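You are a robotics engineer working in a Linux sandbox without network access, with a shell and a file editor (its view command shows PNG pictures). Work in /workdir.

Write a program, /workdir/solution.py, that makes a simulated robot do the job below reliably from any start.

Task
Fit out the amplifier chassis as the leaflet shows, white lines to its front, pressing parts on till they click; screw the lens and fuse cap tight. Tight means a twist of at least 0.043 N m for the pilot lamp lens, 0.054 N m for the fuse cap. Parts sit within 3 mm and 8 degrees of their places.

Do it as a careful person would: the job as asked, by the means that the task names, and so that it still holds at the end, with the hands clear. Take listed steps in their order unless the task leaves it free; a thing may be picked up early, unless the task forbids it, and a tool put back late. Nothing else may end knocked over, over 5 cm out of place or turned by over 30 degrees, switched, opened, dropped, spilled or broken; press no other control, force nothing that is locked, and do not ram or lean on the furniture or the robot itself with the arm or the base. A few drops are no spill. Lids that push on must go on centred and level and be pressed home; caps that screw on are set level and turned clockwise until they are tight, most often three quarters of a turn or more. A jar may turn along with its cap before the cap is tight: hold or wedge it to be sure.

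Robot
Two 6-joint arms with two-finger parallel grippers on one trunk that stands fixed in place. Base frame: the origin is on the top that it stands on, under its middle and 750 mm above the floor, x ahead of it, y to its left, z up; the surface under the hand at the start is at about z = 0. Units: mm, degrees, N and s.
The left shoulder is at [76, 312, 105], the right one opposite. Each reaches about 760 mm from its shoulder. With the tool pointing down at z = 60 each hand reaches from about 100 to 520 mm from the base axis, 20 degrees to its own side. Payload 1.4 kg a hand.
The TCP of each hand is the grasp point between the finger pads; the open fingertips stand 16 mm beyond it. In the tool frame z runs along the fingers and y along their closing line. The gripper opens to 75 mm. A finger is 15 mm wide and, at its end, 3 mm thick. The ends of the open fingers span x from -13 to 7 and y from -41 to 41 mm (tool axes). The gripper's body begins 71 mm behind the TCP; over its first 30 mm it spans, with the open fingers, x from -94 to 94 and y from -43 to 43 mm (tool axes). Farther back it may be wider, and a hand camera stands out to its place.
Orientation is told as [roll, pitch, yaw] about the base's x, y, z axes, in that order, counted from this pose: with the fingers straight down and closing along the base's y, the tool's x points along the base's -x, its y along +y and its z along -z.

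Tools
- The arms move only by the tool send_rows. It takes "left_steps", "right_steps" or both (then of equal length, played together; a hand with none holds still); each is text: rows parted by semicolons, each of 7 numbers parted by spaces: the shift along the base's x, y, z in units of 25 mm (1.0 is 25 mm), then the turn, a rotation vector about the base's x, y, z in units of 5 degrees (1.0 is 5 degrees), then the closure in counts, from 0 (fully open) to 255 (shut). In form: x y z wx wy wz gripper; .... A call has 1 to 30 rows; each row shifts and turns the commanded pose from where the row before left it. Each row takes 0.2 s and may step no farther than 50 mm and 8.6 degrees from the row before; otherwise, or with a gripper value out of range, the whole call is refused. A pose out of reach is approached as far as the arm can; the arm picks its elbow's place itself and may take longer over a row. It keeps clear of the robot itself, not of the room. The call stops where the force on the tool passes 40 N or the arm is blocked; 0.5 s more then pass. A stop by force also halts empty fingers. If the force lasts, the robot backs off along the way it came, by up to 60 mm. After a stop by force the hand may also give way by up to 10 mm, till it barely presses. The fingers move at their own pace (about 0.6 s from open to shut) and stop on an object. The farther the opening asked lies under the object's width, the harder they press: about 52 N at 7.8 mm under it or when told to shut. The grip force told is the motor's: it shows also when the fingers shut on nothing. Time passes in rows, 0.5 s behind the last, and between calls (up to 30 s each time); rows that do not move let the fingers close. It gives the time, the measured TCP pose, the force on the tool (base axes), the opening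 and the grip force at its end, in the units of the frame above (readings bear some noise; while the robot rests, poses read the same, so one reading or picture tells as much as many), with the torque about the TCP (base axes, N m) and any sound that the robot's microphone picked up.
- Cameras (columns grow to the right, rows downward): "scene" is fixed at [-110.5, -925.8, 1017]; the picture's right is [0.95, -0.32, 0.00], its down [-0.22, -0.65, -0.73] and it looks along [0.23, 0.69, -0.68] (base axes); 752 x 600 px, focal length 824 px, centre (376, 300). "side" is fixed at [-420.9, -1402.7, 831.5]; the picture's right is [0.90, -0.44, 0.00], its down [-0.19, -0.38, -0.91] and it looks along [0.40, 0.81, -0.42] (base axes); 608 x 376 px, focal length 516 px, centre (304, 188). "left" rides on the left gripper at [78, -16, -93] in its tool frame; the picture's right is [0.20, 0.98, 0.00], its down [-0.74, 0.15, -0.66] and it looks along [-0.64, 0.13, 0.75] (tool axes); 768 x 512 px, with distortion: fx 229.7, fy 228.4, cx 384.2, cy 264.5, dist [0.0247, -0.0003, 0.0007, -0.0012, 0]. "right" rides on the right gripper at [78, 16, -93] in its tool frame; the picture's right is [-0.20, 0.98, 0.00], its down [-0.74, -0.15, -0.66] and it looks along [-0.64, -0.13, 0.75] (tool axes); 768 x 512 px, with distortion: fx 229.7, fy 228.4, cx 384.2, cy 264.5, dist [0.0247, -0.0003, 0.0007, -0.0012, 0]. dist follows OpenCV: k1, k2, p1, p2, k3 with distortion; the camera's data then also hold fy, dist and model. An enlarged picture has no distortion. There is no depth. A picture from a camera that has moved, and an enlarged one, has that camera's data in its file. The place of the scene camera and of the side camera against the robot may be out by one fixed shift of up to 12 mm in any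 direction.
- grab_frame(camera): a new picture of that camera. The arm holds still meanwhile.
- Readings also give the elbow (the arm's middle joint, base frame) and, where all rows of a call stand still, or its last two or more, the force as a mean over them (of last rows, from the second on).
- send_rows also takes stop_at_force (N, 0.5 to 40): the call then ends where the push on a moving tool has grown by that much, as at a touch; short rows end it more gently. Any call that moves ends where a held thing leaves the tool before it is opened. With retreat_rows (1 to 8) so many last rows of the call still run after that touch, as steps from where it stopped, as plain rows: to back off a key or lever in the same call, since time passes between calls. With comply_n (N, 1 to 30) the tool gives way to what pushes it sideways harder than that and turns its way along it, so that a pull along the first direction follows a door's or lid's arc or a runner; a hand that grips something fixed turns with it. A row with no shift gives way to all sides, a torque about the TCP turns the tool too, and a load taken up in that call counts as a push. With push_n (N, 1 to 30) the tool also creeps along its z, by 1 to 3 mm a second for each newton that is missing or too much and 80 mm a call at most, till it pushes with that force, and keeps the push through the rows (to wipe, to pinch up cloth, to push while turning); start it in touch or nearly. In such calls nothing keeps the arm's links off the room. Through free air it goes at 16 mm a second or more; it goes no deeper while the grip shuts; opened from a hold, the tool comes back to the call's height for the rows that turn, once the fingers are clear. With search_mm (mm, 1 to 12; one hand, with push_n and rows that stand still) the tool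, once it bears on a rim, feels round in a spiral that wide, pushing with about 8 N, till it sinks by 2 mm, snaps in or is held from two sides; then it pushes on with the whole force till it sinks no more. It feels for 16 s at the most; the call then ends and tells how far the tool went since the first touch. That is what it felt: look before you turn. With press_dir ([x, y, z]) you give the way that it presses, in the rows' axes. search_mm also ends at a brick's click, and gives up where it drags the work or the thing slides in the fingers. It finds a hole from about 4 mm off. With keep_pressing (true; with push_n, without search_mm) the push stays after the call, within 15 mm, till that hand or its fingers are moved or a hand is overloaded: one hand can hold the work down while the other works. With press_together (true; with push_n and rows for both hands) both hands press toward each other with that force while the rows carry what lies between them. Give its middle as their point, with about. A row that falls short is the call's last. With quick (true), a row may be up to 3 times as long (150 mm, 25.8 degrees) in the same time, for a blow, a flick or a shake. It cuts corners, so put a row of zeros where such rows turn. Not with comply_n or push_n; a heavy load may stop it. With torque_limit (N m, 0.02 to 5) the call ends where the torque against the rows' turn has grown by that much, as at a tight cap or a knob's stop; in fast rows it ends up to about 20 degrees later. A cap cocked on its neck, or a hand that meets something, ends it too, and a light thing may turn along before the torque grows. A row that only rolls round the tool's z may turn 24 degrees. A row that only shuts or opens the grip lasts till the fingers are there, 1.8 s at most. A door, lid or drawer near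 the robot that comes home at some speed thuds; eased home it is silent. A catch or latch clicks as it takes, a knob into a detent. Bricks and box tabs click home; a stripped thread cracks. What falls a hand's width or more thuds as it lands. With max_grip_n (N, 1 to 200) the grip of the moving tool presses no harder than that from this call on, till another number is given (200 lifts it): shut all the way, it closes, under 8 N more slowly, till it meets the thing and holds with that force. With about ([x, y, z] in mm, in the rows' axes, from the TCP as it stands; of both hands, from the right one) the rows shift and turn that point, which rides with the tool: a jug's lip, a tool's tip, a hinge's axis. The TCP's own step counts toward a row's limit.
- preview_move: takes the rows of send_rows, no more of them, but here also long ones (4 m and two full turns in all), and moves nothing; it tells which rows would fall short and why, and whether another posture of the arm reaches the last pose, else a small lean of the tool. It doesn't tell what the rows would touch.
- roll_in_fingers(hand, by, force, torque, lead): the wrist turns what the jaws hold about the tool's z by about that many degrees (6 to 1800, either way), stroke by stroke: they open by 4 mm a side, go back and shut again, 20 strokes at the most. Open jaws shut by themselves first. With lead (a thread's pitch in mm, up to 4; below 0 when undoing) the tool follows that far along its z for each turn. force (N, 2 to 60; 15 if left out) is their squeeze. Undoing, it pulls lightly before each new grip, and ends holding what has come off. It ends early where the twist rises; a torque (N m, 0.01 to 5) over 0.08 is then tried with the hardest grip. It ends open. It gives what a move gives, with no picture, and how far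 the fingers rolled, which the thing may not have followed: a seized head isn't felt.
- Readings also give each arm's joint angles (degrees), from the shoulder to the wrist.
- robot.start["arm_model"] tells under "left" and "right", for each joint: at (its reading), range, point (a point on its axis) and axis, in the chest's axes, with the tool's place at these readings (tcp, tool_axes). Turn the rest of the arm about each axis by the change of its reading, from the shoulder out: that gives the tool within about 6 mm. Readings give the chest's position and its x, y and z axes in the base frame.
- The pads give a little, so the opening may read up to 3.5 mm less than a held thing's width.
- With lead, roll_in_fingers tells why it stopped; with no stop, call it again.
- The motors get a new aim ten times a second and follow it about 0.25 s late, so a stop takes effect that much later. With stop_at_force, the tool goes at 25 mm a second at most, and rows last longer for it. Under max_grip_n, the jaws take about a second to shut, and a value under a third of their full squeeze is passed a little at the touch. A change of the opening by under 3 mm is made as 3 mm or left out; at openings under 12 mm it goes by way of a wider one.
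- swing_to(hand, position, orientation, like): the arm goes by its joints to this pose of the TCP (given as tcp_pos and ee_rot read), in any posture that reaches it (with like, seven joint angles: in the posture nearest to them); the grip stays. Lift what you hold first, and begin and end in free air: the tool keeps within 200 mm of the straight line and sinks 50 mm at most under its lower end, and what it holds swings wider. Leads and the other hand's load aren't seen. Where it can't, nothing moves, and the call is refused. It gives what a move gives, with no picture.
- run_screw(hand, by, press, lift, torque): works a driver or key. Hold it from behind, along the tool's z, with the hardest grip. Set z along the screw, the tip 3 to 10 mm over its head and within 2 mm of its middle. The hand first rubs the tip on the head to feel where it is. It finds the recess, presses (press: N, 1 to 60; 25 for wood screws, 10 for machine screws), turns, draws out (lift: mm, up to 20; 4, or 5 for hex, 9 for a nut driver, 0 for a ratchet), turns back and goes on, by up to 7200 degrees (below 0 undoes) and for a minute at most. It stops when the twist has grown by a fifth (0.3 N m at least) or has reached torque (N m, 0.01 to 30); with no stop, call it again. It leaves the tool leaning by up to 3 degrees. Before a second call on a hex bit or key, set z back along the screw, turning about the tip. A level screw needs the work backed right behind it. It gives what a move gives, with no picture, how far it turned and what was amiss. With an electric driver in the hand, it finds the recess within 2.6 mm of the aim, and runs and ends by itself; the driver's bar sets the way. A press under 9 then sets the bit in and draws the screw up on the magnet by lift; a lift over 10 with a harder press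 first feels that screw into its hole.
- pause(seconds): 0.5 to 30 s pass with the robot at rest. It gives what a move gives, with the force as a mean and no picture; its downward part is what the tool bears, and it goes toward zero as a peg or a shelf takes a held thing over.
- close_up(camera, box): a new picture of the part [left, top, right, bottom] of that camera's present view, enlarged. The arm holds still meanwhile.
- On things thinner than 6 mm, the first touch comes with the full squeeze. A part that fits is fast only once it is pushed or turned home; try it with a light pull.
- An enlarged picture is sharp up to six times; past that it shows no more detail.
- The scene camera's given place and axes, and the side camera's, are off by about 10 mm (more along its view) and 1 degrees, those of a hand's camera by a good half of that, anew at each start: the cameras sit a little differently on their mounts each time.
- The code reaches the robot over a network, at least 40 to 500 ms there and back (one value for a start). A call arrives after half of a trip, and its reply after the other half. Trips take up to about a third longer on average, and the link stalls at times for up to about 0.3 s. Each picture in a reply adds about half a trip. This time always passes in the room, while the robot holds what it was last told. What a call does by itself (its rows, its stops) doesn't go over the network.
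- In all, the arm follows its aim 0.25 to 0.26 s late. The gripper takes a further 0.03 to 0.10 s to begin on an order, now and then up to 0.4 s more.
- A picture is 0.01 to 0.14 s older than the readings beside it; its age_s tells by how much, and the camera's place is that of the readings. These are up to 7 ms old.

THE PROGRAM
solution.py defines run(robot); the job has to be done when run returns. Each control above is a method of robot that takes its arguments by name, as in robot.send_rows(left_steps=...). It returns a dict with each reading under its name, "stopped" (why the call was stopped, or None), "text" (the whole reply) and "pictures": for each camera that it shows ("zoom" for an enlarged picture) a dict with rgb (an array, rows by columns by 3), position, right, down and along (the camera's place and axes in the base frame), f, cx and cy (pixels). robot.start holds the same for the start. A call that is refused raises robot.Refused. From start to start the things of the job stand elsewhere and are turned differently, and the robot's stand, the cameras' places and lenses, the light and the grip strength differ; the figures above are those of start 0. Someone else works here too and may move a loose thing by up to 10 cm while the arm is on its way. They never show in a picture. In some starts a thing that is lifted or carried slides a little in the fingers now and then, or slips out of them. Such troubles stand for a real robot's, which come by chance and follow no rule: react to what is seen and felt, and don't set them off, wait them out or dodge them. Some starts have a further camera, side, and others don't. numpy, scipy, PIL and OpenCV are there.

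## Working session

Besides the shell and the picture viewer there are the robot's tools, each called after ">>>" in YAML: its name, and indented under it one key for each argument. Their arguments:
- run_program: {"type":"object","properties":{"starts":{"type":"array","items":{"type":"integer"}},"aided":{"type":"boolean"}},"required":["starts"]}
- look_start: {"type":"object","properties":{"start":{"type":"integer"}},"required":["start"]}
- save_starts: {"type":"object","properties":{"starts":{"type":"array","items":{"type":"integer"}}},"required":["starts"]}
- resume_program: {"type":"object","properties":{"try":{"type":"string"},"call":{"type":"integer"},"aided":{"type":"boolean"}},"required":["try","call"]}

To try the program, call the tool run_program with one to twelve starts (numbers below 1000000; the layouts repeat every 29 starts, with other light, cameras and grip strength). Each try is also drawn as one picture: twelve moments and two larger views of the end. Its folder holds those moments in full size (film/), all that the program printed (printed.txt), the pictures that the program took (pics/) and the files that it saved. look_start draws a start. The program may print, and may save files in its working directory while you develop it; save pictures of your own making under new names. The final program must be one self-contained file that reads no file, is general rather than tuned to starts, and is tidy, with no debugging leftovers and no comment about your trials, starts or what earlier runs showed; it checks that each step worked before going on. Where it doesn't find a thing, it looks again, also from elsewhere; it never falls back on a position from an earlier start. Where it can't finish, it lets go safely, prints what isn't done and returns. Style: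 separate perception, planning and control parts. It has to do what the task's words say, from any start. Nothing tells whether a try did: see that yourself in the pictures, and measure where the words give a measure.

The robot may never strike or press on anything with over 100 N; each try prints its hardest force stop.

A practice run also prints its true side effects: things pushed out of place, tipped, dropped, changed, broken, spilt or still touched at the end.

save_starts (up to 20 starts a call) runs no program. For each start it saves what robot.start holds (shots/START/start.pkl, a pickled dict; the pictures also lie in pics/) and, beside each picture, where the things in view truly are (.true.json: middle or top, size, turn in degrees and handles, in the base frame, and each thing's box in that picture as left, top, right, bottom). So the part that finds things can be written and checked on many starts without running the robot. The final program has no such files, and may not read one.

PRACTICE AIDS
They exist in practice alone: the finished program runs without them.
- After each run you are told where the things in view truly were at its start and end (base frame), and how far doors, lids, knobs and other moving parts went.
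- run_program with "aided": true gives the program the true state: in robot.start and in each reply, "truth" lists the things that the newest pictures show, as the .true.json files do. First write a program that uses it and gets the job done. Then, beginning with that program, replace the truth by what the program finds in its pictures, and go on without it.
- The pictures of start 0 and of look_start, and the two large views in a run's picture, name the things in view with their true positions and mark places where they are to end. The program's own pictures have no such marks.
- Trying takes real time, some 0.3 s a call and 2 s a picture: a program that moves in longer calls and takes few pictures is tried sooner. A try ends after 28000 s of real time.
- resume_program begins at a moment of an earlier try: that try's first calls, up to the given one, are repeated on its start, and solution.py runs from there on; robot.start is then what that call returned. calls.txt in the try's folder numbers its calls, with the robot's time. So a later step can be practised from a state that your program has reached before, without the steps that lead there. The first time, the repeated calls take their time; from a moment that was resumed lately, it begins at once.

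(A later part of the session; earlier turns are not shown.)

```bash
cd /workdir && cat src/g_moves.py
```

```text
# ======================================================================================
# Planning: the next move for a part. It goes to its seat if one hold suits both ends. Else it
# is stood upright where a hand can take it from above, or first laid down where that can be done.
# All costs are in the same units, of which one more move costs MOVE.
# ======================================================================================

MOVE = 12.0
ROLL = 9.0  # how far a part may roll when it is laid down
PROMISING = 10.0  # the cost up to which a nudge is better than a cramped grip
SPINS = np.arange(0, 360, 15)
TURNS = np.array([pose(rot(EZ * angle)) for angle in SPINS])
SUMS = (np.arange(len(SPINS))[:, None] + np.arange(len(SPINS))) % len(SPINS)


def grips_at(spin, lean, height, deep, aside):
    """Poses of the tool in a part's frame: it leans from the part's axis, and the axis at this
    height passes so deep beyond the TCP and so far aside from it."""
    grips = np.tile(np.eye(4), (len(spin), 1, 1))
    grips[:, :3, :3] = Rotation.from_euler("ZY", np.column_stack([spin, lean]), degrees=True).as_matrix() @ TOOL_DOWN
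    grips[:, :3, 3] = np.outer(height, EZ) + np.einsum("nij,nj->ni", grips[:, :3, :3], np.column_stack([1 + 0 * deep, aside, -deep]))
    return grips


def end_grips_at(spin, lean, height, deep, aside):
    """Like grips_at, but the fingers close along the axis, one way round or the other by the sign of lean."""
    grips = np.tile(np.eye(4), (len(spin), 1, 1))
    grips[:, :3, :3] = Rotation.from_euler("ZX", np.column_stack([spin, np.where(lean > 0, 90, -90)]), degrees=True).as_matrix()
    grips[:, :3, 3] = np.outer(height, EZ) + np.einsum("nij,nj->ni", grips[:, :3, :3], np.column_stack([1 + aside, 0 * deep, -deep]))
    return grips


def on_fingertips(lean, facing, place):
    """Poses of the tool, leaning about x and y and facing round z, with the lowest point of its closed fingertips at a place."""
    tools = np.tile(np.eye(4), (len(place), 1, 1))
    turns = Rotation.from_rotvec(lean @ [EX, EY], degrees=True) * Rotation.from_rotvec(np.outer(facing, EZ), degrees=True)
    tools[:, :3, :3] = turns.as_matrix() @ TOOL_DOWN
    tips = np.array([(x, y, 16.0) for x in (-8, 7) for y in (-3, 3)]) @ tools[:, :3, :3].transpose(0, 2, 1)
    low = np.exp(-2 * (tips[..., 2:] - tips[..., 2:].min(1, keepdims=True)))
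    tools[:, :3, 3] = place - (tips * low).sum(1) / low.sum(1)
    return tools


class Holds:
    """Ways to hold a kind of part, short of a turn round its axis.

    For each: the tool's pose in the part's frame, how far it leans from the axis, the gap, the width
    that the fingers have to pass, and a cost, which is infinite if the pads would not bear."""

    def __init__(self, kind, grips):
        heights = np.arange(0.25, kind.length, 0.5)
        x, _, z = np.einsum("nji,nhj->inh", grips[:, :3, :3], np.outer(heights, EZ) - grips[:, None, :3, 3])
        radii, nearby = (kind.girth(heights) * ((z < 16 + spare) & (x < 7 + spare) & (x > finger_edge(z) - spare)) for spare in (0, 4.0))
        touched = (radii > radii.max(1, keepdims=True) - 0.5) & (radii > 0)
        count = np.maximum(touched.sum(1), 1)
        deep = np.where(touched, z, 16).min(1)
        endwise = np.abs(grips[:, 2, 1]) > 0.7
        self.grips, self.gaps = grips, np.where(endwise, kind.length, 2 * radii.max(1))
        self.widths = np.where(endwise, kind.length, 2 * kind.radius)
        self.leans = np.round(np.degrees(np.arccos(np.clip(-grips[:, 2, 2], -1, 1))))
        self.costs = 60 / np.minimum(count, 50) + 5 * (self.gaps < 1.4 * kind.radius) + 4 * (2 * nearby.max(1) > self.gaps + 1)
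        self.costs += (self.leans > 30) * (np.abs(touched @ heights / count - kind.length / 2) / 25 + 0.15 * np.maximum(deep - 6, 0))
        self.costs[(count < 8) | (z.min(1) < -48) | (deep > 13.2) | (np.where(touched, z, -99).max(1) < 4)] = np.inf
        self.costs[endwise] = 20 / np.maximum(np.min([7 - x, x - finger_edge(z), 16 - z], 0)[endwise, 0], 0.1)


@functools.lru_cache(maxsize=None)
def usual_grips(kind):
    rows = []
    for lean in [0] + [sign * lean for lean in (12, 25, 40, 50, 57, 66, 78, 90, 105, 120, 135) for sign in (1, -1)]:
        step = 7.0 if kind.length > 35 else 3.0 if abs(lean) > 30 else 1.5
        rows += [(0, lean, height, deep, 0) for height in np.arange(kind.length - 2, 2, -step) for deep in (11, 6.5)[:1 + (abs(lean) > 30)]]
    grips = grips_at(*np.array(rows).T)
    return grips[np.isfinite(Holds(kind, grips).costs)]


def way_back(kind, grip):
    """How far the tool has to draw back from a grip for its fingertips to be well off the part."""
    if angle_between(grip[:3, 2], -EZ) > 30:
        return 38.0
    return kind.length - grip[2, 3] + 16 + 8


class Move:
    """An arm takes a part with the tool at grip, in the part's frame, and brings it to the pose place.

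    With a stroke, the closed fingertips only nudge the part, by going through these shifts."""

    def __init__(self, cost, arm=None, part=None, grip=None, gap=0.0, opening=0.0, place=None, stroke=None):
        self.cost, self.arm, self.part, self.grip, self.stroke = cost, arm, part, grip, stroke
        self.gap, self.opening, self.place, self.seated = gap, opening, place, False

    def tool_at_end(self, held):
        """The tool's pose that brings the part to its place, if the part has the pose held in the tool frame."""
        R = self.place[:3, :3]
        if not (self.seated and self.part.kind.line):
            comes = (self.place @ self.grip @ held)[:3, :3]
            R = align(comes[:, 2], R[:, 2]) @ comes
        return pose(R, self.place[:3, 3]) @ inv(held)


def cheapest(moves):
    return min(moves, key=lambda move: move.cost, default=Move(np.inf))


class Planner:
    """Plans for one part and its seat. rooms holds what each arm has to keep clear of.

    whim spreads the costs at random, so that a move that has failed need not be chosen again."""

    def __init__(self, rooms, ground, part, seat, whim, random, spare=12.0):
        self.rooms, self.ground, self.part, self.seat, self.kind = rooms, ground, part, seat, part.kind
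        self.spare, self.whim, self.random = spare, whim, random
        self.holds, self.takes = Holds(part.kind, usual_grips(part.kind)), {}
        straight = np.flatnonzero(self.holds.leans <= (0 if seat.lead else 12 if seat.pressed else 25 if part.tilt < 30 else 66))
        self.fits = {arm: self._fits(arm, straight) for arm in rooms}
        self.least_fit = min(fit.min(initial=3 * MOVE) for _, fit in self.fits.values())

    def room_for_hand(self, arm, tools, width):
        """For poses of the open hand: how far the joints keep from their limits, and the hand from the room."""
        joints, room = arm.model.rough_joints(tools), self.rooms[arm]
        margin = arm.kinematics.margin(joints)
        groups = hand_groups(round(width + self.spare * (width > 0)), round(width - 1), arm.kinematics.sign_of_side)
        clear = np.full(margin.shape, -99.0)
        clear[margin > 0] = room.least_distance(tools[margin > 0], groups, 6.0)
        T, points = tools[clear > -3], arm.kinematics.wrist_points(joints[clear > -3])
        wrist = room.distances((points @ T[:, :3, :3].transpose(0, 2, 1) + T[:, None, :3, 3]).reshape(-1, 3)).min(1).reshape(-1, 4)
        clear[clear > -3] = np.minimum(clear[clear > -3], wrist.min(1) - LINK_RADIUS - 6)
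        return margin, clear

    @staticmethod
    def _strain_of(arm, tools, margin, clear):
        stretch = np.maximum(np.linalg.norm(tools[:, :2, 3] - arm.foot[:2], axis=1) - 380, 0)
        ease = 0.25 * np.maximum(13 - margin, 0) + (stretch / 60) ** 2 + np.arccos(np.clip(-tools[:, 2, 2], -1, 1))
        return 3 / (np.abs(clear) + 0.7) - 0.45 + ease

    def _strain(self, arm, tools, width, among):
        """The cost of having the open hand at each of these poses; infinite where it cannot be."""
        tools, strain = tools[among], np.full(among.shape, np.inf)
        margin, clear = self.room_for_hand(arm, tools, width)
        strain[among] = np.where((margin > 5) & (clear > 0.7), self._strain_of(arm, tools, margin, clear), np.inf)
        return strain

    def _table(self, arm, T, chosen, rise=25.0):
        """The costs of the chosen holds (rows) at each turn (columns) on the part at a pose.

        The hand also has to rise from there and to draw back along its fingers."""
        tools, width = T @ TURNS @ self.holds.grips[chosen, None], self.holds.widths[chosen].max(initial=0)
        back, raised = tools.copy(), tools.copy()
        back[..., 3] -= tools[..., 2] * np.array([way_back(self.kind, grip) for grip in self.holds.grips[chosen]])[:, None, None]
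        raised[..., 2, 3] += rise
        margin = np.minimum(*[arm.kinematics.margin(arm.model.rough_joints(poses)) for poses in (back, raised)])
        table = self._strain(arm, tools, width, margin > 4) + 0.2 * np.maximum(9 - margin, 0)
        return table + 0.3 * self._strain(arm, back, width, np.isfinite(table)) + self.whim * self.random.random(table.shape)

    def _fits(self, arm, chosen):
        """The holds with which an arm can seat the part, and their costs."""
        seat = self.seat
        table = self._table(arm, seat.pose(seat.home), chosen, seat.clear + 7 - seat.home)
        table += (self.holds.costs + self.holds.leans / 8)[chosen, None]
        if seat.lead:
            beside = [[np.roll(np.isfinite(table), way * step, 1) for step in range(1, 17)] for way in (1, -1)]
            sweep = 15 * np.cumprod(beside, 1).sum((0, 1))
            table += np.where(sweep < 60, np.inf, 1200 / np.maximum(sweep, 1) - 5)
        elif self.kind.pins[0] and self.kind.line:
            table += 1.5 * (np.abs(wrap(SPINS - 180)) > 50)
        best = np.argsort(table.min(1))[:10]
        best = best[np.isfinite(table[best].min(1))]
        return chosen[best], table[best]

    def _misgivings(self, arm, tools):
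        """The cost of poses that are like those in which an arm has failed to get the part."""
        costs = np.zeros(tools.shape[:-2])
        for T in [T for name, T in self.part.failures if name == arm.name]:
            apart = np.linalg.norm(tools[..., :3, 3] - T[:3, 3], axis=-1) / 30
            turned_away = np.linalg.norm(tools[..., :3, :3] - T[:3, :3], axis=(-2, -1))
            costs += 5 * np.exp(-apart ** 2 - turned_away ** 2)
        return costs

    def _takes(self, arm):
        """The costs of all holds on the part where it is."""
        if arm not in self.takes:
            table = self._table(arm, self.part.T, np.arange(len(self.holds.costs))) + self.holds.costs[:, None]
            self.takes[arm] = table + self._misgivings(arm, self.part.T @ TURNS @ self.holds.grips[:, None])
        return self.takes[arm]

    def take_only_by(self, offers):
        """Lets the part be taken by these (arm, grip, cost) alone."""
        first = len(self.holds.grips)
        self.holds = Holds(self.kind, np.array([*self.holds.grips] + [grip for _, grip, _ in offers]))
        self.takes = {arm: np.full((len(self.holds.grips), len(SPINS)), np.inf) for arm in self.rooms}
        for row, (arm, _, cost) in enumerate(offers, first):
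            self.takes[arm][row, 0] = cost
        return self

    def reach_in(self, endwise):
        """For a part that none of the usual holds can get at: seeks the clearest grips between and beside them,
        or those from end to end."""
        length = self.kind.length
        grips_for, width, heights = (end_grips_at, length, [length / 2] * 2) if endwise else (grips_at, 2 * self.kind.radius, (2, length - 2))
        low, high = vec(-180, -135, heights[0], 8, -4), vec(180, 135, heights[1], 13, 4)
        offers = []
        for arm in self.rooms if width + self.spare <= OPEN else ():
            guesses = self.random.uniform(low, high, (1500 if endwise else 12000, 5))
            for step in range(7):
                grips = grips_for(*guesses.T)
                tools = self.part.T @ grips
                margin, clear = self.room_for_hand(arm, tools, width)
                back = np.minimum(*self.room_for_hand(arm, tools @ pose(p=-30 * EZ), width)) if step else margin
                costs = -3 * np.minimum(np.minimum(clear, margin - 6), back - 3) + self._misgivings(arm, tools)
                costs += Holds(self.kind, grips).costs if step else 0
                best = np.argsort(costs)[:40 if step else 150]
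                found = [(arm, grips[i], costs[i] + 18) for i in best[:6] if clear[i] > -0.5 and min(margin[i], back[i]) > 0]
                spread = self.random.normal(size=(500, 5)) * (8, 8, 4, 1.5, 1.5) * 0.7 ** step
                guesses = np.concatenate([guesses[best], np.clip(guesses[self.random.choice(best, 500)] + spread, low, high)])
            offers += found
        return self.take_only_by(offers)

    def _move(self, arm, chosen, table, T, future):
        """The best move to the pose T, or to a turn of it, with the future costs of each turn."""
        if not len(chosen):
            return Move(np.inf)
        total = self._takes(arm)[chosen, :, None] + table[:, SUMS] + future
        row, spin, turn = np.unravel_index(total.argmin(), total.shape)
        hold = chosen[row]
        return Move(total.min(), arm, self.part, TURNS[spin] @ self.holds.grips[hold], self.holds.gaps[hold],
                    self.holds.widths[hold] + self.spare, T @ TURNS[turn])

    def _best_takes(self, arm, count):
        """The cheapest holds on the part where it is, of as many different leans as may be."""
        costs, leans = self._takes(arm).min(1), self.holds.leans
        rank = costs + 0.5 * np.sum((leans == leans[:, None]) & (costs < costs[:, None]), 1)
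        best = np.argsort(rank)[:count]
        return best[np.isfinite(costs[best])]

    def to_seat(self):
        if self.part.line_hidden:
            return Move(np.inf)
        turns = np.where(SPINS == 0, 0.0, np.inf if self.kind.line else 0.0)
        move = cheapest(self._move(arm, *self.fits[arm], self.seat.pose(self.seat.home), turns) for arm in self.rooms)
        move.seated = True
        return move

    def _onward(self, spot):
        """For the part upright at a spot, at each turn: the cost of getting it to its seat from there."""
        costs = np.full(len(SPINS), self.least_fit + 2 * MOVE + norm(spot - self.seat.place) / 25)
        for arm, (chosen, fit) in self.fits.items():
            if len(chosen):
                table = self._table(arm, pose(p=spot), chosen)
                costs = np.minimum(costs, (fit[:, :, None] + table[:, SUMS]).min((0, 1)))
        if not self.kind.line:
            return np.full(len(SPINS), MOVE + costs.min())
        return MOVE + ndimage.gaussian_filter1d(costs, 1 if self.part.line_seen else 2.5, mode="wrap")

    def _spots(self, arm, size, count, along=0 * EX):
        """Free, flat places of this radius in an arm's reach, drawn out both ways along a vector.

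        The best come first, each with a cost."""
        spots = np.stack(np.meshgrid(np.arange(-170, 131, 15.0), np.arange(-500, 521, 15.0), [0.0]), -1).reshape(-1, 3)
        spots[:, 2] = self.ground.under(spots)
        ends = [0 * along, along, -along] if along.any() else [along]
        around = self.ground.under(spots[:, None] + np.array([end + (size + 4) * level(a) for end in ends for a in range(0, 360, 30)]))
        spots = spots[np.all(around == spots[:, 2:], 1) & np.isin(spots[:, 2], (0, MAT_TOP, CHASSIS_TOP))]
        out = np.linalg.norm(spots - arm.foot, axis=1)
        spots = spots[(out > 150) & (out < 480)]
        room = self.rooms[arm]
        beside = np.array([s.T[2, 3] + s.half[2] for s in room.solids]) > spots[:, 2:] + 1
        free = np.min([np.where(beside, room.distances(spots + end + 12 * EZ), np.inf).min(1) for end in ends], 0) - size
        costs = 0.05 * np.maximum(35 - free, 0) + 1.2 * (spots[:, 2] == 0) + 4 * (spots[:, 2] == CHASSIS_TOP)
        costs += np.linalg.norm(spots - self.part.middle, axis=1) / 250 + np.linalg.norm(spots - self.seat.place, axis=1) / 400
        picked = []
        for i in np.argsort(costs)[free[np.argsort(costs)] > 9]:
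            if len(picked) < count and all(norm(spots[i] - spot) > 40 for spot, _ in picked):
                picked.append((spots[i], costs[i]))
        return picked

    def upright(self):
        best = Move(np.inf)
        for arm in self.rooms:
            chosen = self._best_takes(arm, 28)
            least = self._takes(arm).min() + MOVE + self.least_fit
            for spot, cost in self._spots(arm, self.kind.radius, 50) if len(chosen) else []:
                if np.isfinite(best.cost) and cost + least > best.cost - 0.8:
                    break
                table = self._table(arm, pose(p=spot), chosen)
                if np.isfinite(table).any():
                    best = cheapest([best, self._move(arm, chosen, table, pose(p=spot), self._onward(spot) + cost)])
        return best

    def _raisings(self, arm):
        """The holds with which an arm can best stand the part up, and the costs of that."""
        holds = self.holds
        leaning = np.flatnonzero((holds.leans >= 50) & (holds.leans <= 57))
        leaning = leaning[np.argsort(holds.costs[leaning])][:24]
        costs = [self._table(arm, pose(p=spot), leaning).min(1) + cost for spot, cost in self._spots(arm, self.kind.radius, 20)]
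        costs = np.min(costs, 0, initial=2 * MOVE) + holds.costs[leaning]
        best = np.argsort(costs)[:8]
        return leaning[best], costs[best]

    def laid_down(self):
        """The best move that leaves the part lying in a new way, so that an arm can stand it up even if it rolls."""
        kind, best = self.kind, Move(np.inf)
        raisings = {arm: self._raisings(arm) for arm in self.rooms}
        for arm, angle in itertools.product(self.rooms, range(0, 360, 30)):
            chosen, along = self._best_takes(arm, 12), level(angle) * (kind.length - kind.radius) / 2
            for spot, cost in self._spots(arm, kind.radius + ROLL / 2, 12, along) if len(chosen) else []:
                axis = unit(level(angle) - kind.droop * EZ)
                T = placed(kind, spot - self.ground.gap(kind, spot[None], axis[None])[0] * EZ, axis, EZ).T
                if any(pose_gap(T, was)[0] < 30 and angle_between(along, was[:3, 2]) < 25 for was in self.part.history + [self.part.T]):
                    continue
                move = self._move(arm, chosen, self._table(arm, T, chosen), T, 2.5 * MOVE + cost)
                if move.cost < best.cost - 2:
                    rolled = [shifted(T, aside * level(angle + 90)) for aside in (-ROLL, ROLL)]
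                    move.cost += min([2 * MOVE] + [max((self._table(raiser, at, holds).min(1) + costs).min() for at in rolled)
                                                   for raiser, (holds, costs) in raisings.items()])
                    best = cheapest([best, move])
        return best

    def _room_to_grip(self, T):
        """How well the open hand keeps clear in the clearest few of the usual holds on the part at a pose."""
        tools = T @ TURNS @ self.holds.grips[:, None]
        found = [self.room_for_hand(arm, tools, 2 * self.kind.radius) for arm in self.rooms]
        return np.sort([np.minimum(margin - 8, clear) for margin, clear in found], None)[-12:].mean()

    def _way_to_room(self, way):
        """How far the lying part had best go along a way, and a cost, which is under zero if a hand can get at it there."""
        part, room = self.part, next(iter(self.rooms.values()))
        beside = np.array([s.T[2, 3] + s.half[2] for s in room.solids]) > part.middle[2] - self.kind.radius / 2
        balls, shifts, options = part.balls(), (0, 5, 10, 17, 25, 35, 46), [(np.inf, 0)]
        gaps = [(room.distances(balls[:, :3] + far * way)[:, beside].min(1) - balls[:, 3]).min() for far in shifts]
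        for far, gap in zip(shifts[1:], gaps[1:]):
            if gap < min(gaps[0], 0) - 1.5 or options[-1][0] < -9:
                break
            fall = max(self.ground.gap(self.kind, part.middle[None] + far * way, part.axis[None])[0], 0)
            again = any(norm(part.middle + far * way - was) < 6 for was in part.nudged_from)
            options.append((far / 8 + 15 * again - 5 * min(self._room_to_grip(shifted(part.T, far * way - fall * EZ)), 3.5), far))
        return min(options)

    def _strokes(self, way, far):
        """Strokes along a way, over the lying part or from behind it.

        For each: where it starts, how far it bears down, how far it is to go in touch with the part,
        how much of that the part follows, and a cost."""
        part, length = self.part, self.kind.length
        lengthwise, low = abs(way @ part.axis) > 0.7, -0.4 * self.kind.radius * EZ
        if lengthwise:
            yield part.middle - (length / 2 + 10) * way + low, 0.0, far + 2, 1.0, 2.0
        for share in (0.08, 0.3, 0.55, 0.8, 0.9):
            at, radius, aside = part.at(share * length), float(self.kind.girth(share * length)), abs(share - 0.55)
            if radius > 0.7 * self.kind.radius and lengthwise:
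                yield at + radius * EZ, 4.5, far + 8, 0.75, 5 + 12 * aside
            elif radius > 0.7 * self.kind.radius:
                yield at + radius * EZ, 4.5, min(2 * far, 1.2 * radius + 4) + 8, 0.4, 12 * aside
            if not lengthwise:
                yield at - (radius + 10) * way + low, 0.0, far + 2, 1 - aside, 3 + 12 * aside

    def _try_strokes(self, arm, tools, reaches, way, bear):
        """For strokes from these poses: their strain, by how much they lack room, and how far they go in touch."""
        def ahead(far):
            poses = tools.copy()
            poses[:, :3, 3] += np.outer(far, way)
            return poses

        body, fingers = Room(self.part.solids()), hand_groups(0, 0, arm.kinematics.sign_of_side)
        stations = (tools @ pose(p=-38 * EZ), tools, ahead(reaches / 2), ahead(reaches))
        margin, clear = np.min([self.room_for_hand(arm, poses, 0) for poses in stations], 0)
        apart = body.least_distance(tools, fingers, 25.0)
        strain, spare = self._strain_of(arm, tools, margin, np.maximum(clear, 1.5)), np.minimum(margin - 5, clear + 0.5)
        if bear:
            return strain, np.maximum(-np.minimum(spare, apart + 5), 0), reaches
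        sunk = -body.least_distance(ahead(apart + 5), fingers, 25.0)
        lack = np.maximum(-np.min([spare, apart - 1.5, sunk - 3.3], 0), 0)
        return strain + 0.1 * np.maximum(7 - apart, 0), lack, reaches - apart - 5 + sunk

    def _nudge(self, arm, way, start, bear, wanted, follows):
        """The best way for an arm to make a stroke, or as much of it as there is room for.

        A guess holds the tool's lean and heading, where the stroke starts and how far along the way it ends."""
        scatter = vec(12, 12, 20, *[4 * (bear == 0)] * 3, wanted / 2)
        guesses = self.random.uniform(vec(-50, -50, -180, *start, 0), vec(50, 50, 180, *start, 12), (1000, 7))
        for step in range(25):
            tools, offsets = on_fingertips(guesses[:, :2], guesses[:, 2], guesses[:, 3:6]), guesses[:, 3:6] - start
            reaches = guesses[:, 6] - offsets @ way
            strain, lack, touch = self._try_strokes(arm, tools, reaches, way, bear)
            costs = 1.5 * strain + 20 * np.abs(1 - touch / wanted) + 0.02 * np.sum(np.cross(offsets, way) ** 2, 1)
            costs += self._misgivings(arm, tools) + self.whim * self.random.random(len(tools))
            best = np.argsort(costs + (3 + 4 * lack) * lack + 2 * np.clip(8 - touch, 0, None))[:30]
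            found = [i for i in best if lack[i] < 0.3 and follows * touch[i] > 4]
            if lack.min() > max(8 - step, 1) or found and costs[found[0]] < 3 + step / 2:
                break
            jolts = self.random.normal(size=(400, 7)) * scatter * self.random.uniform(0.05, 1, (400, 1)) * (self.random.random((400, 7)) < 0.6)
            guesses = np.concatenate([guesses[best], guesses[self.random.choice(best, 400)] + jolts])
        if not found:
            return Move(np.inf)
        i, down, end = found[0], -bear * EZ, (reaches[found[0]] + 3) * way
        stroke = [3 * EZ, down, down, down, end + down, end + down, end + 10 * EZ] if bear else [0 * EZ, end, end, end, 0 * EZ]
        return Move(costs[i], arm, self.part, inv(self.part.T) @ tools[i], place=shifted(self.part.T, follows * touch[i] * way), stroke=stroke)

    def _frees(self, move):
        """Whether a hand can at least just get at the part where a move leaves it."""
        planner = Planner(self.rooms, self.ground, Part(self.kind, move.place), self.seat, 0.0, self.random).reach_in(False)
        return any(np.isfinite(table).any() for table in planner.takes.values())

    def _nudges(self, limit):
        """For each way that a lying part may go, the best stroke of the closed fingertips, if it costs less than a limit."""
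        part = self.part
        for angle in (90, -90, 0, 180) if part.tilt > 70 and len(part.nudged_from) < 7 else ():
            way, best = level(heading(part.axis) + angle), Move(limit)
            future, far = self._way_to_room(way)
            for (*stroke, cost), arm in itertools.product(sorted(self._strokes(way, far), key=lambda s: s[-1]), self.rooms):
                if future + cost + 3 < best.cost:
                    move = self._nudge(arm, way, *stroke)
                    move.cost += future + cost
                    best = cheapest([best, move])
            if best.arm:
                yield best

    def nudged_free(self):
        """The best nudge toward where a hand can well get at the part."""
        return cheapest(self._nudges(PROMISING))

    def nudged_anyhow(self):
        """The best nudge that is left, if may be to where a hand can just get at the part."""
        moves = list(self._nudges(np.inf))
        return cheapest([move for move in moves if self._frees(move)] or moves)


def next_move(planners, steps=(Planner.to_seat, Planner.upright, Planner.laid_down)):
    """The best move of the first sort that any of these planners finds."""
    for step in steps:
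        move = cheapest(step(planner) for planner in planners)
        if np.isfinite(move.cost):
            return move
    return None
```

```bash
cd /workdir && cp -r src bak/src_10 && cat l.sh && cat exp/h.py && cat exp/x3.py && grep -n "PRINT" runs/030_start217/log.txt | cut -c1-200
```

```text
#!/bin/sh
# ./l.sh RUN START [from] [to] [width]
grep -v "joints allow a turn" runs/$1_start$2/log.txt | grep -v "^ *[0-9]* *[0-9]*      [a-z]* .* sc[0-9]*$" | cut -c1-${5:-170} | sed -n "${3:-1},${4:-9999}p"

# ---------------------------------------------------------------- development harness
import resource, pickle, time, builtins, traceback, os
np.set_printoptions(precision=1,suppress=True,linewidth=190)
_out=open('log.txt','w'); _pk=open('views.pkl','wb')
START=int(os.getcwd().split('start')[-1]) if 'start' in os.getcwd() else 0
CYS={0:100,1:200,2:100,3:200,4:200,5:200,6:200,7:50,8:100,9:200,10:100,11:150,12:200,13:200,14:150,15:50,16:100,17:100,18:150,19:200,20:200,21:200,22:200,23:150,24:100,25:100,26:100,27:50,28:150}
NAMES={POWER:'power',RECTIFIER:'rect',CAPACITOR:'filter',PREAMP:'preamp',SHIELD:'tube sh',FUSE:'mains',LENS:'pilot',CAP:'fuse cap',BLACK_KNOB:'ampl',RED_KNOB:'ampl'}
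class H: t=0; calls=0; truth=[]; n=0; job=None; loud=False; t0=time.time()
def log(*a): builtins.print(f'{H.calls:4d} {H.t:5.0f}',*[re.sub(' +',' ',str(x)).replace('[ ','[') if isinstance(x,np.ndarray) else x for x in a],file=_out,flush=True)
def print(*a):
    log('PRINT',*a)
    if a[0].startswith(('LEFT','Stopped')): builtins.print(*a)
def usage(): r=resource.getrusage(0); return f'cpu {r.ru_utime+r.ru_stime:.0f} mem {r.ru_maxrss//1024} real {time.time()-H.t0:.0f}'
class Spy:
    def __init__(s,robot): s.robot=robot; s.start=robot.start; s.Refused=robot.Refused
    def __getattr__(s,n):
        f=getattr(s.robot,n)
        def g(**k):
            H.calls+=1
            try: r=f(**k)
            except s.Refused as e: log('   REFUSED',str(e)[:300]); raise
            H.t=r.get('t',H.t)
            if r.get('truth'): H.truth=r['truth']
            if n not in('grab_frame','close_up'):
                x=' | '.join(l for l in r['text'].split('\n') if not l.startswith(('left_','right_','chest','t:','truth')) and l.strip() and 'joints allow' not in l and not l.startswith('stops so far'))
                if x: log('   >',x[:260])
            return r
        return g
def true_of(part):
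    ts=[(vec(*t['centre'])-(259.0,CYS[START%29],0),t) for t in H.truth if t['name'].startswith(NAMES[part.kind]) and 'centre' in t]
    if not ts: return None
    p,t=min(ts,key=lambda x:norm(x[0]-part.middle)); return p,t['yaw']-90,t['tilt']
def tell(part):
    s=f"{part.kind.name[:9]} {re.sub(' +',' ',str(part.middle))} t{part.tilt:.1f}"+(f" l{heading(part.T[:3,0]):.0f}{'' if part.line_seen else '?'}" if part.kind.line else ''); t=true_of(part)
    if t and norm(t[0]-part.middle)<25: s+=f" | err {re.sub(' +',' ',str(part.middle-t[0]))} t{t[2]}"+(f" dl{wrap(heading(part.T[:3,0])-t[1]):.0f}" if part.kind.line and t[2]<30 else '')
    return s
def keep(view,tag,**more):
    d={k:v for k,v in view.__dict__.items() if k!='rgb'}; H.n+=1
    d.update(more,tag=tag,n=H.n,call=H.calls,shot=dict(view.shot.__dict__),truth=H.truth,jpg=cv2.imencode('.jpg',view.rgb[...,::-1],[cv2.IMWRITE_JPEG_QUALITY,95])[1],
             parts=[(p.kind.name,p.T.copy(),p.line_seen,p.fitted) for p in H.job.cell.parts])
    pickle.dump(d,_pk); _pk.flush(); return f'#{H.n}'
class _P(pickle.Pickler):
    def persistent_id(s,o):
        if isinstance(o,Spy): return 'robot'
        if isinstance(o,Kind): return 'kind:'+o.name
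        if isinstance(o,Ground): return 'ground'
        if isinstance(o,type) and globals().get(o.__name__) is o and o.__module__==Spy.__module__: return o.__name__
class _U(pickle.Unpickler):
    def persistent_load(s,n):
        if n.startswith('kind:'): return next(k for k in KINDS if k.name==n[5:])
        return s.spy if n=='robot' else Ground() if n=='ground' else globals()[n]
def checkpoint(): _P(open(f'ck_{H.calls}.pkl','wb')).dump((H.calls,H.job))
def restore(robot,path):
    u=_U(open(path,'rb')); u.spy=Spy(robot); H.calls,H.job=u.load(); H.job.cell.__dict__.setdefault('mirages',[])
    for p in H.job.cell.parts: p.__dict__.setdefault('doubts',0)
    return H.job
def hook(owner,name):
    def deco(f):
        old=owner[name] if isinstance(owner,dict) else getattr(owner,name)
        def new(*a,**k): return f(old,*a,**k)
        owner.__setitem__(name,new) if isinstance(owner,dict) else setattr(owner,name,new)
    return deco
def st(arm):
    r=arm.reply; T=arm.tool; A=arm.aimed
    s=f"F{vec(*r[arm.name+'_force'])} Mz{r[arm.name+'_moment'][2]:.2f} gap{arm.gap:.1f} g{r[arm.name+'_gripper_force']:.0f} aim{A[:3,3]-T[:3,3]}"
    return re.sub(' +',' ',(f"foot{arm.part.T[:3,3]} t{arm.part.tilt:.1f} " if arm.part else f"tcp{T[:3,3]} ")+s).replace('[ ','[')
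G=globals()
@hook(Cell,'scan_of')
def _(old,cell,arm,whole,view,target,without=None):
    s=old(cell,arm,whole,view,target,without); s.tag=keep(view,'scan',arm=arm.name,target=target,placed=whole.placed,without=next((i for i,p in enumerate(cell.parts) if p is without),None))
    s.tag+=('' if whole.placed else ' unplaced')+f' cam{norm(whole.eye-arm.model.camera(whole.shot)[:3,3]):.1f}'; return s
@hook(Cell,'overview')
def _(old,cell,arm):
    T=arm.tool; v=old(cell,arm); d=arm.tool[:3,3]-T[:3,3]
    if norm(d)>1.5 and not cell.unseen[arm.name]: log('   model moved',d)
    return v
@hook(G,'find_again')
def _(old,part,scan,ground,others):
    m=part.middle; r=old(part,scan,ground,others); log('  again',scan.tag,r,f'moved {norm(part.middle-m):.1f} like {likeness(part,[scan]):.2f}',tell(part)); pickle.dump(dict(tag='result',n=H.n,kind=part.kind.name,T=part.T),_pk); return r
@hook(G,'find_in_hand')
def _(old,part,tool,scan):
    m=part.middle; r=old(part,tool,scan); log('  inhand',scan.tag,'SLID' if r else '','by',part.middle-m,f'like {likeness(part,[scan]):.2f}',tell(part)); pickle.dump(dict(tag='result',n=H.n,kind=part.kind.name,T=part.T),_pk); return r
@hook(G,'find_in_place')
def _(old,part,scans):
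    r=old(part,scans); log('  inplace',scans[0].tag,r,f'like {likeness(part,scans):.2f}',tell(part)); pickle.dump(dict(tag='result',n=H.n,kind=part.kind.name,T=part.T),_pk); return r
@hook(Cell,'survey')
def _(old,cell,arm):
    n=len(cell.parts); old(cell,arm); log('SURVEY',arm.name,arm.model.x[:6],'leaflet',None if cell.leaflet is None else vec(*cell.leaflet[:2,3],heading(cell.leaflet[:3,0])),'missing',{k.name:c for k,c in cell.missing().items() if c and (k in LAID_OUT[arm.name] or k is FUSE)},usage())
    for p in cell.parts[n:]: log('    ',tell(p),f'sc{p.score:.0f}')
@hook(Cell,'search')
def _(old,cell,kind,near,*a,**k):
    log(' SEARCH',kind.name,near); before=list(cell.parts); r=old(cell,kind,near,*a,**k); log(' searched',r,[tell(p) for p in cell.parts if p not in before]); return r
@hook(Job,'fill')
def _(old,job,seat):
    checkpoint(); log('SEAT',seat.name,seat.kind.name,usage()); old(job,seat)
@hook(Job,'take')
def _(old,job,m,tool): old(job,m,tool); log('  taken',st(m.arm))
@hook(Job,'nudge')
def _(old,job,m,tool):
    H.loud=True
    try: old(job,m,tool)
    finally: H.loud=False
@hook(Job,'approach')
def _(old,job,m):
    tool=m.part.T@m.grip; log(' TAKE',m.arm.name,'SEAT' if m.seated else 'park' if m.stroke is None else 'ROLL',f"c{m.cost:.1f}",m.part.middle,f"t{m.part.tilt:.0f} lean{angle_between(m.grip[:3,2],-EZ):.0f} h{m.grip[2,3]:.0f} gap{m.gap:.0f} tool{angle_between(tool[:3,2],-EZ):.0f}>{angle_between((m.place@m.grip)[:3,2],-EZ):.0f} to",m.place[:3,3],f't{angle_between(m.place[:3,2],EZ):.0f}')
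    r=old(job,m)
    if r is None: log('  replan')
    return r
@hook(Arm,'grip')
def _(old,arm,part,force):
    T=arm.tool; old(arm,part,force); log('  grip moved',arm.tool[:3,3]-T[:3,3],st(arm))
@hook(Arm,'release')
def _(old,arm,gap,gently=False):
    T=arm.tool; s=st(arm); old(arm,gap,gently); log('  release',s,'moved',arm.tool[:3,3]-T[:3,3])
@hook(Arm,'press')
def _(old,arm,q,force): r=old(arm,q,force); log('  press',force,st(arm),'CLICK' if arm.clicked else ''); return r
@hook(Arm,'close_in')
def _(old,arm,T,*a):
    n=H.calls; r=old(arm,T,*a); d=(inv(T)@arm.tool)[:3,3]
    if not r or norm(d)>1.5: log('    close_in',r,H.calls-n,d,st(arm))
    return r
@hook(Cell,'get_clear')
def _(old,cell,arm):
    T=arm.tool; old(cell,arm); log('   get_clear',arm.name,arm.tool[:3,3]-T[:3,3])
@hook(Arm,'twist')
def _(old,arm,poses,torque):
    T=arm.tool; r=old(arm,poses,torque); log('  twist',f'{len(poses)*6} got {-heading((arm.tool@inv(T))[:3,0])%360:.0f}',r,st(arm)); return r
@hook(Arm,'glide')
def _(old,arm,*poses,**k):
    old(arm,*poses,**k)
    if H.loud: log('    glide',len(poses),st(arm))
@hook(Arm,'settle')
def _(old,arm,T,*a):
    d=pose_gap(arm.tool,T); n=H.calls; loud,H.loud=H.loud,False; old(arm,T,*a); H.loud=loud; e=pose_gap(arm.tool,T)
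    if max(e)>1.2 or H.loud: log(f'    settle {d[0]:.1f}/{d[1]:.1f} > {e[0]:.1f}/{e[1]:.1f} in {H.calls-n}')
@hook(Arm,'rub')
def _(old,arm,poses,force): old(arm,poses,force); log('    rub',force,st(arm))
for _n in('slip_past','touch_down','is_stuck','is_caught'):
    @hook(Job,_n)
    def _(old,job,*a,_n=_n):
        loud,H.loud=H.loud,True
        try: r=old(job,*a)
        finally: H.loud=loud
        log('  '+_n,r); return r
@hook(Job,'sweep')
def _(old,*a): r=old(*a); log('  sweep',r); return r
@hook(Cell,'travel')
def _(old,cell,arm,goal,gap=None):
    t=H.t; old(cell,arm,goal,gap); d=pose_gap(arm.tool,arm.model.tool(goal))
    if d[0]>5 or H.t-t>14: log(f'   travel off {d[0]:.1f}/{d[1]:.1f} {H.t-t:.0f}s',arm.q,goal)
SUBSETS=None
def run(robot):
    cv2.setNumThreads(1); job=H.job=Job(Spy(robot))
    try:
        if SUBSETS: job.seats=[job.seats[i] for i in SUBSETS[START//29%len(SUBSETS)]]
        try: job.run()
        except (Setback,GiveUp) as reason: print(f"Stopped: {reason}.")
        job.finish(); print('LEFT',[s.name for s in job.seats],usage())
    except Exception: log(traceback.format_exc()); builtins.print('EXC')
SUBSETS=None
155: 271   500 PRINT preamp tube: the fingers did not close on the preamp tube
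588: 970  1926 PRINT LEFT [] cpu 147 mem 345 real 4469
```

```bash
cd /workdir && cat dev/fake.py dev/ed.py dev/ck.py
```

```text
import sys
ARGS=sys.argv[1:]; sys.argv=['x']
exec(open('/workdir/dev/p1.py').read().split("if __name__")[0])
import traceback
class Fake:
    class Refused(Exception): pass
    def __init__(s,st):
        s.start=st; s.t=0; s.calls=0; s.pics=0
        s.cmd={n:pose_from_reading(st[n+'_tcp_pos'],st[n+'_ee_rot']) for n in('left','right')}; s.at=dict(s.cmd); s.gap={n:75.0 for n in s.cmd}; s.turn=0; s.worst=(99,''); s.snapped=set()
    def reply(s,stopped=None,text=''):
        r={'stopped':stopped,'text':text}; s.calls+=1
        for n,T in s.at.items():
            r[n+'_tcp_pos']=T[:3,3]; r[n+'_ee_rot']=Rotation.from_matrix(T[:3,:3]@TOOL_DOWN.T).as_euler('xyz',degrees=True); r[n+'_finger_gap']=s.gap[n]; r[n+'_joint angles']=[0]*7
        return r
    def pause(s,seconds): s.t+=seconds; return s.reply()
    def send_rows(s,left_steps=None,right_steps=None,torque_limit=None,max_grip_n=None):
        n='left' if left_steps else 'right'; arm=next(a for a in s.job.cell.arms if a.name==n); text=''; s.t+=0.6
        rows=[vec(*r.split()) for r in (left_steps or right_steps).split(';')]; assert len(rows)<=30
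        for r in rows:
            if not np.isfinite(r).all(): raise ValueError('nan row')
            if norm(r[:3])>2 or norm(r[3:6])*5>8.6: print('   REFUSED',r); raise s.Refused('row too long')
        for r in rows:
            s.t+=0.2; C=s.cmd[n]=pose(rot(r[3:6]*5)@s.cmd[n][:3,:3],s.cmd[n][:3,3]+25*r[:3]); q=arm.kinematics.inverse(C)
            if np.isnan(q).any(): print('   NAN pose',n,C[:3,3],arm.q); continue
            want=75*(1-r[6]/255)
            if want>s.gap[n] or r[6]<255: s.gap[n]=want
            elif not arm.part: s.gap[n]=s.move.gap if s.move else 0
            pressing=False
            if arm.part:
                seat=s.job.seats[0]
                if getattr(s,'pressing',None) is not None:
                    pressing=True; text='heard: snap'; s.snapped.add(arm.part); continue
                P=Part(arm.part.kind,arm.model.tool(q,arm.play)@arm.held)
                if arm.part in s.snapped: continue
                g=P.T[2,3]-seat.home-0.8 if norm((P.T[:3,3]-seat.place)[:2])<9 else s.job.cell.ground.gap(P.kind,P.middle[None],P.axis[None])[0]+0.0
                if g<0 and (g>-16 or norm((P.T[:3,3]-seat.place)[:2])<9): C=shifted(C,-g*EZ)
                if torque_limit:
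                    s.turn-=r[5]*5
                    if s.turn>1100: s.cmd[n]=s.at[n]; return s.reply('the torque grew')
            if arm.kinematics.margin(q)<-0.5: print('   LIMIT',n,q)
            s.at[n]=C
            if s.watch:
                cl=Clearance(arm.model,Room(s.job.cell.things(arm,arm.part or s.move and s.move.part)+s.job.cell.other(arm).solids()),s.gap[n]); q=arm.kinematics.inverse(C); c=cl.of_arm(q)
                if c<s.worst[0]:
                    (sh,el,wr,ro),T=arm.model.chain(q); P=np.concatenate([apply(T,cl.balls[:,:3]),np.linspace(el,wr,7),[(wr+ro)/2]]); d=cl.room.distances(P)-np.r_[cl.balls[:,3],[38]*8][:,None]; i,k=np.unravel_index(d.argmin(),d.shape)
                    s.worst=(round(c,1),s.job.seats[0].name,[f.name for f in traceback.extract_stack()[-6:-2]],round(d.min(),1),cl.balls[i].round() if i<len(cl.balls) else i-len(cl.balls),cl.room.solids[k].T[:3,3].round(),cl.room.solids[k].half.round(),q.round())
        return s.reply(None,text)
def go(S):
    fa,parts=setup_truth(S); st=pickle.load(open(f'/workdir/shots/{S}/start.pkl','rb')); R=Fake(st); job=R.job=Job(R); R.watch=False; R.move=None
    rnd=np.random.default_rng(S); g=globals()
    def survey(cell,arm):
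        arm.model.x=fa[cell.arms.index(arm)].model.x; cell.parts=parts; cell.unseen[arm.name]=[]; cell.rest(arm); R.watch=arm.name=='right'
    Cell.survey=survey
    def look(cell,arm,part): R.pics+=2
    Cell.look_at=look; Cell.look_in_hand=lambda c,a:look(c,a,None)
    Cell.search=lambda *a,**k: print('   search') or False
    def again(part,scan,ground,others):
        if part.kind.line and not part.line_seen and part.tilt<30 and rnd.random()<0.5:
            part.T=part.T@pose(rot(EZ*rnd.normal(0,30))); part.line_seen=True
        return True
    g['find_again']=again; g['find_in_place']=lambda *a:True; Job.is_caught=lambda j,a,t: CAUGHT(j,a,t) or True
    def take(j,move):
        seat=j.seats[0]; R.move=move; R.turn=0; r=TAKE(j,move)
        if 'v' in ARGS: print('  ',seat.name,move.part.kind.name,move.arm.name,'seat' if move.seated else 'park',r is not None,f't{R.t:.0f}',move.part.middle.round(),'>',move.place[:3,3].round(),f'c{move.cost:.0f} lean{angle_between(move.grip[:3,2],-EZ):.0f} t{angle_between(move.place[:3,2],EZ):.0f}')
        if R.worst[0]<-0.5: print('   near',R.worst)
        R.worst=(99,''); return r
    Job.approach=take
    def press(a,q,f):
        R.pressing=True; r=PRESS(a,q,f); R.pressing=None; return r
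    Arm.press=press
    def rel(a,gap,gently=False): R.snapped.clear(); REL(a,gap,gently)
    Arm.release=rel
    t0=time.time()
    while job.seats:
        try: job.run() if not R.watch else [ (job.fill(job.seats[0]),job.seats.pop(0))]
        except (Setback,GiveUp) as e: print('   STOP',e); job.finish(); job.seats.pop(0)
    job.finish()
    print('layout',S,f't {R.t:.0f} calls {R.calls} pics {R.pics} cpu {time.time()-t0:.0f}',flush=True)
CAUGHT=Job.is_caught; TAKE,PRESS,REL=Job.approach,Arm.press,Arm.release
for S in ARGS[0].split(','): go(int(S))
def sub(path, old, new, count=1):
    s=open(path).read(); assert s.count(old)>=1, (path, old)
    if count==1: assert s.count(old)==1, ('many',path,old)
    open(path,'w').write(s.replace(old,new))
def between(path, a, b, new):
    s=open(path).read(); i=s.index(a); j=s.index(b,i) if b else len(s)
    open(path,'w').write(s[:i]+new+s[j:])
A1,A2,A3,B,C,D,E,F,G,H,I,J=['/workdir/src/'+n+'.py' for n in 'a1_geometry a2_bench a3_parts b_view c_register d_scan e_find f_paths g_moves h_arm i_cell j_job'.split()]
HH='/workdir/exp/h.py'
# exec this: job=thaw_job(run,start,call)
import os,glob,sys
os.makedirs('/tmp/w',exist_ok=True); os.chdir('/tmp/w')
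for _f in sorted(glob.glob('/workdir/src/*.py'))+['/workdir/exp/h.py']: exec(compile(open(_f).read(),_f,'exec'))
class _R: start={}; Refused=Exception
_find=_U.find_class
_U.find_class=lambda s,m,n: globals()[n] if n in globals() and isinstance(globals()[n],type) and not m.startswith('numpy') else pickle.Unpickler.find_class(s,m,n)
def thaw_job(r,s,call):
    job=restore(_R(),f'/workdir/runs/{r:03d}_start{s}/ck_{call}.pkl'); job.cell.__dict__.setdefault('mirages',[]); return job
print=builtins.print
```

```bash
cd /workdir && sed -n 112,175p runs/030_start217/log.txt | cut -c1-210
```

```text
 209   394   press 12 foot[-5.4 -2.8 65.7] t0.7 F[0.3 -0.4 7.1] Mz0.01 gap30.7 g57 aim[-1.1 7.9 -13.3] 
 210   395   press 20 foot[-5.2 -2.2 63.1] t0.6 F[0.8 0.3 16.3] Mz0.00 gap30.7 g57 aim[-3.1 13.5 -24.8] 
 211   397    > heard: snap
 211   397   press 28 foot[-5.4 -1.3 57.7] t1.2 F[1. -1.5 23.3] Mz0.03 gap30.7 g57 aim[-5.4 19.9 -32.2] CLICK
 213   400   release foot[-5.8 -3.9 61. ] t0.6 F[-0.2 0.4 -0.8] Mz0.01 gap30.7 g57 aim[0.3 0.2 -0. ] moved [0.3 0.6 1.4]
 216   402   inplace #33 cam0.4 True like 0.89 capacitor [-5. -4. 94.7] t0.0 l179 | err [ 1. 0. -0.3] t1 dl-2
 216   402 SEAT preamp socket 1 preamp tube cpu 56 mem 345 real 876
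 216   402  TAKE left park c19.2 [-49.7 407.4 19.4] t90 lean50 h41 gap20 tool40>50 to [-50. 400. 9.] t0
 219   411   again #34 unplaced cam0.0 True moved 4.1 like 0.53 preamp tu [-50.9 403.6 18.7] t90.0 | err [-0.9 -3.4 -0.3] t90
 223   418     settle 1.7/0.2 > 1.6/0.4 in 1
 223   418     close_in True 3 [0.9 -0.5 1.2] tcp[-59.1 393.5 25. ] F[0.2 0.8 -0.2] Mz-0.03 gap31.7 g0 aim[-0.5 0.2 1.5]
 224   420   grip moved [0.3 0.7 0.3] foot[-32.2 424.8 18.7] t90.0 F[0. 0.1 1.3] Mz-0.03 gap19.5 g57 aim[-0.7 -0.5 1.1]
 225   422   taken foot[-26.9 424.2 39.7] t89.8 F[-0.1 -0.7 -1.6] Mz0.00 gap19.5 g56 aim[-0.4 0.6 4.3]
 228   428   inhand #35 cam0.4  by [-1.4 1.3 -0.5] like 0.52 preamp tu [-49.3 402.6 55. ] t1.8 | err [-0.3 0.6 2. ] t1
 229   432     glide 1 foot[-49.2 399.9 10.5] t0.2 F[0.8 -1. 0.3] Mz0.01 gap19.5 g57 aim[-0.3 -0.1 -1.5]
 230   433     glide 1 foot[-48.7 399.9 10.4] t0.7 F[-0.8 -0.2 1.8] Mz0.01 gap19.5 g57 aim[-0.7 0. -5.4]
 231   434     glide 1 foot[-48.5 398.8 11.1] t0.8 F[-0.5 0.7 0.1] Mz0.03 gap19.5 g57 aim[-1.1 0.9 -0.9]
 231   434   touch_down None
 233   437   release foot[-48.5 398.8 11.1] t0.8 F[-0.5 0.7 0.1] Mz0.03 gap19.5 g57 aim[-1.1 0.9 -0.9] moved [-0.8 0.4 -0.5]
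 234   439  TAKE left SEAT c2.6 [-48.8 399. 39.4] t1 lean0 h38 gap20 tool1>0 to [-3. 165. 60.] t0
 238   450   again #36 cam0.2 True moved 2.7 like 0.73 preamp tu [-47. 399.1 37.3] t0.0 | err [-0. 0.1 0.3] t0
 243   458   grip moved [-0.1 0.1 -0. ] foot[-47. 399.1 9. ] t0.0 F[-0.6 -0.2 -0.7] Mz0.00 gap19.5 g57 aim[0.2 0. 0.7]
 244   460   taken foot[-47.5 398.9 31.1] t0.5 F[-1.1 -1.5 -0.9] Mz0.01 gap19.5 g57 aim[0.2 -0.1 2.9]
 247   465   inhand #37 cam0.4  by [0.6 2. 0.8] like 0.48 preamp tu [ -0.4 170.3 104.7] t1.3 | err [-0.4 0.3 1.7] t1
 252   473     glide 1 foot[-3.2 164.9 63.8] t0.2 F[0. 1. 0.2] Mz0.04 gap19.5 g57 aim[0.3 0.2 -3.6]
 253   474     glide 1 foot[-4.8 163.8 68.1] t1.4 F[1.1 1. 1.2] Mz-0.05 gap19.5 g57 aim[-2.6 -3. -3. ]
 254   476     glide 1 foot[-1.7 166.9 67.4] t0.2 F[-0.6 -1.7 -0.9] Mz0.02 gap19.5 g57 aim[3.5 2.8 -2.4]
 255   478     glide 2 foot[-4.1 164.9 67.7] t0.4 F[0.4 1.1 5.8] Mz-0.04 gap19.5 g57 aim[1.2 0.5 -7.6]
 255   478   is_caught True
 255   478   slip_past True
 256   479   press 12 foot[-4.5 166. 67.1] t0.6 F[0.4 -0.1 8.5] Mz0.01 gap19.5 g57 aim[-0.9 3.9 -12.8] 
 257   481   press 20 foot[-4.6 166.6 66.6] t0.7 F[0.3 -0.9 15.8] Mz-0.04 gap19.5 g57 aim[-3.1 6.2 -21.6] 
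 258   482   press 28 foot[-5.5 166.7 65.5] t0.8 F[1.3 0.1 24.3] Mz0.00 gap19.5 g57 aim[-4.7 9. -29.6] 
 259   483   press 35 foot[-6.8 166.5 62.6] t1.0 F[1.6 1.1 29.7] Mz0.01 gap19.5 g57 aim[-6.5 11.6 -35.2] 
 260   485   press 41 foot[-6.9 166.5 62. ] t1.1 F[1.3 2. 37.9] Mz0.00 gap19.5 g57 aim[-9.2 13.7 -43.6] 
 261   486    > stopped in row 2 (left hand): the force on the tool passed its limit at 46 N (the readings are from after the stop); the commanded pose is now the measured one
 262   488   press 47 foot[-10.6 160.4 67.5] t1.1 F[-0.4 -0.9 4.8] Mz-0.01 gap19.5 g57 aim[0. -0.1 0. ] 
 264   490     glide 1 foot[-4.4 167.3 70. ] t1.0 F[-0.9 -0.9 -0.6] Mz0.01 gap19.5 g57 aim[1.4 -1.8 5.6]
 265   492     glide 1 foot[-0.6 168.5 67.6] t1.4 F[0.2 0.6 6.6] Mz-0.01 gap19.5 g57 aim[-1.9 -2.7 -0. ]
 265   492   is_stuck True
 266   493   release foot[-0.6 168.5 67.6] t1.4 F[0.2 0.6 6.6] Mz-0.01 gap19.5 g57 aim[-1.9 -2.7 -0. ] moved [1.3 0.4 -2.3]
 270   498   grip moved [0.4 -0.2 0.4] foot[-0.6 168.5 67.6] t1.4 F[0.1 0.4 -0.2] Mz-0.01 gap0.0 g40 aim[-0.7 -0.7 -0.5]
 271   500   release foot[-0.6 168.5 67.6] t1.4 F[0.1 0.4 -0.2] Mz-0.01 gap0.0 g40 aim[-0.7 -0.7 -0.5] moved [0.1 0. 0.1]
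 271   500 PRINT preamp tube: the fingers did not close on the preamp tube
 272   503    get_clear left [1.7 0.9 55.1]
 273   505    get_clear right [-1. -0.6 -0.2]
 273   505  TAKE left SEAT c3.3 [-1. 167.9 95.9] t1 lean0 h38 gap20 tool1>0 to [-3. 165. 60.] t0
 276   506   again #38 cam0.2 False moved 0.0 like -0.32 preamp tu [ -1. 167.9 95.9] t1.4
 276   506  SEARCH preamp tube [-1. 167.9 95.9]
 277   510    get_clear left [-0.9 -0.2 0.4]
 280   514  searched True ['preamp tu [-37.8 142.4 69.5] t90.0 | err [ 0.2 -0.6 0.5] t90']
 280   514   replan
 280   514  TAKE left park c25.7 [-58.3 320.2 19.6] t90 lean66 h39 gap20 tool24>66 to [70. 175. 59.] t0
 283   520   again #40 cam0.7 True moved 1.2 like 0.63 preamp tu [-58.4 321. 18.7] t90.0 | err [-0.4 1. -0.3] t90
 287   527   grip moved [0.2 -0. 0. ] foot[-58.8 349.3 18.7] t90.0 F[0.4 0.3 0.7] Mz0.00 gap19.5 g57 aim[-0.6 0.1 -0.5]
 288   529   taken foot[-54.1 350.1 42.8] t89.8 F[-0.5 0. -0.1] Mz-0.01 gap19.2 g57 aim[0.5 -0.7 1.2]
 291   536   inhand #41 cam0.4  by [-0.1 1.8 -0. ] like 0.22 preamp tu [ 70.3 176.8 101.6] t1.1 | err [ 0.3 -1.2 -1.4] t1
 292   539     glide 1 foot[70. 177. 60.1] t0.5 F[-0.3 0.1 0.1] Mz-0.04 gap19.2 g57 aim[0.2 -1.7 -1.1]
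 293   540     glide 1 foot[70.8 176.2 57.6] t0.4 F[-0.5 -0.5 0.5] Mz0.03 gap19.2 g57 aim[-0.6 -0.8 -2.6]
 294   542     glide 1 foot[72.7 174.8 57.2] t1.3 F[-0.7 0.6 2.5] Mz-0.05 gap19.2 g57 aim[-2.2 -0.5 -6. ]
 295   543     glide 1 foot[72.3 175. 57.6] t1.2 F[-0.1 0.4 -0.5] Mz0.00 gap19.2 g57 aim[-1.8 -0.8 -0.7]
 295   543   touch_down None
 297   545   release foot[72.3 175. 57.6] t1.2 F[-0.1 0.4 -0.5] Mz0.00 gap19.2 g57 aim[-1.8 -0.8 -0.7] moved [-0.4 -0.1 0.3]
 298   547  TAKE left SEAT c3.1 [72. 175.5 85.9] t1 lean0 h38 gap20 tool1>0 to [-3. 165. 60.] t0
```

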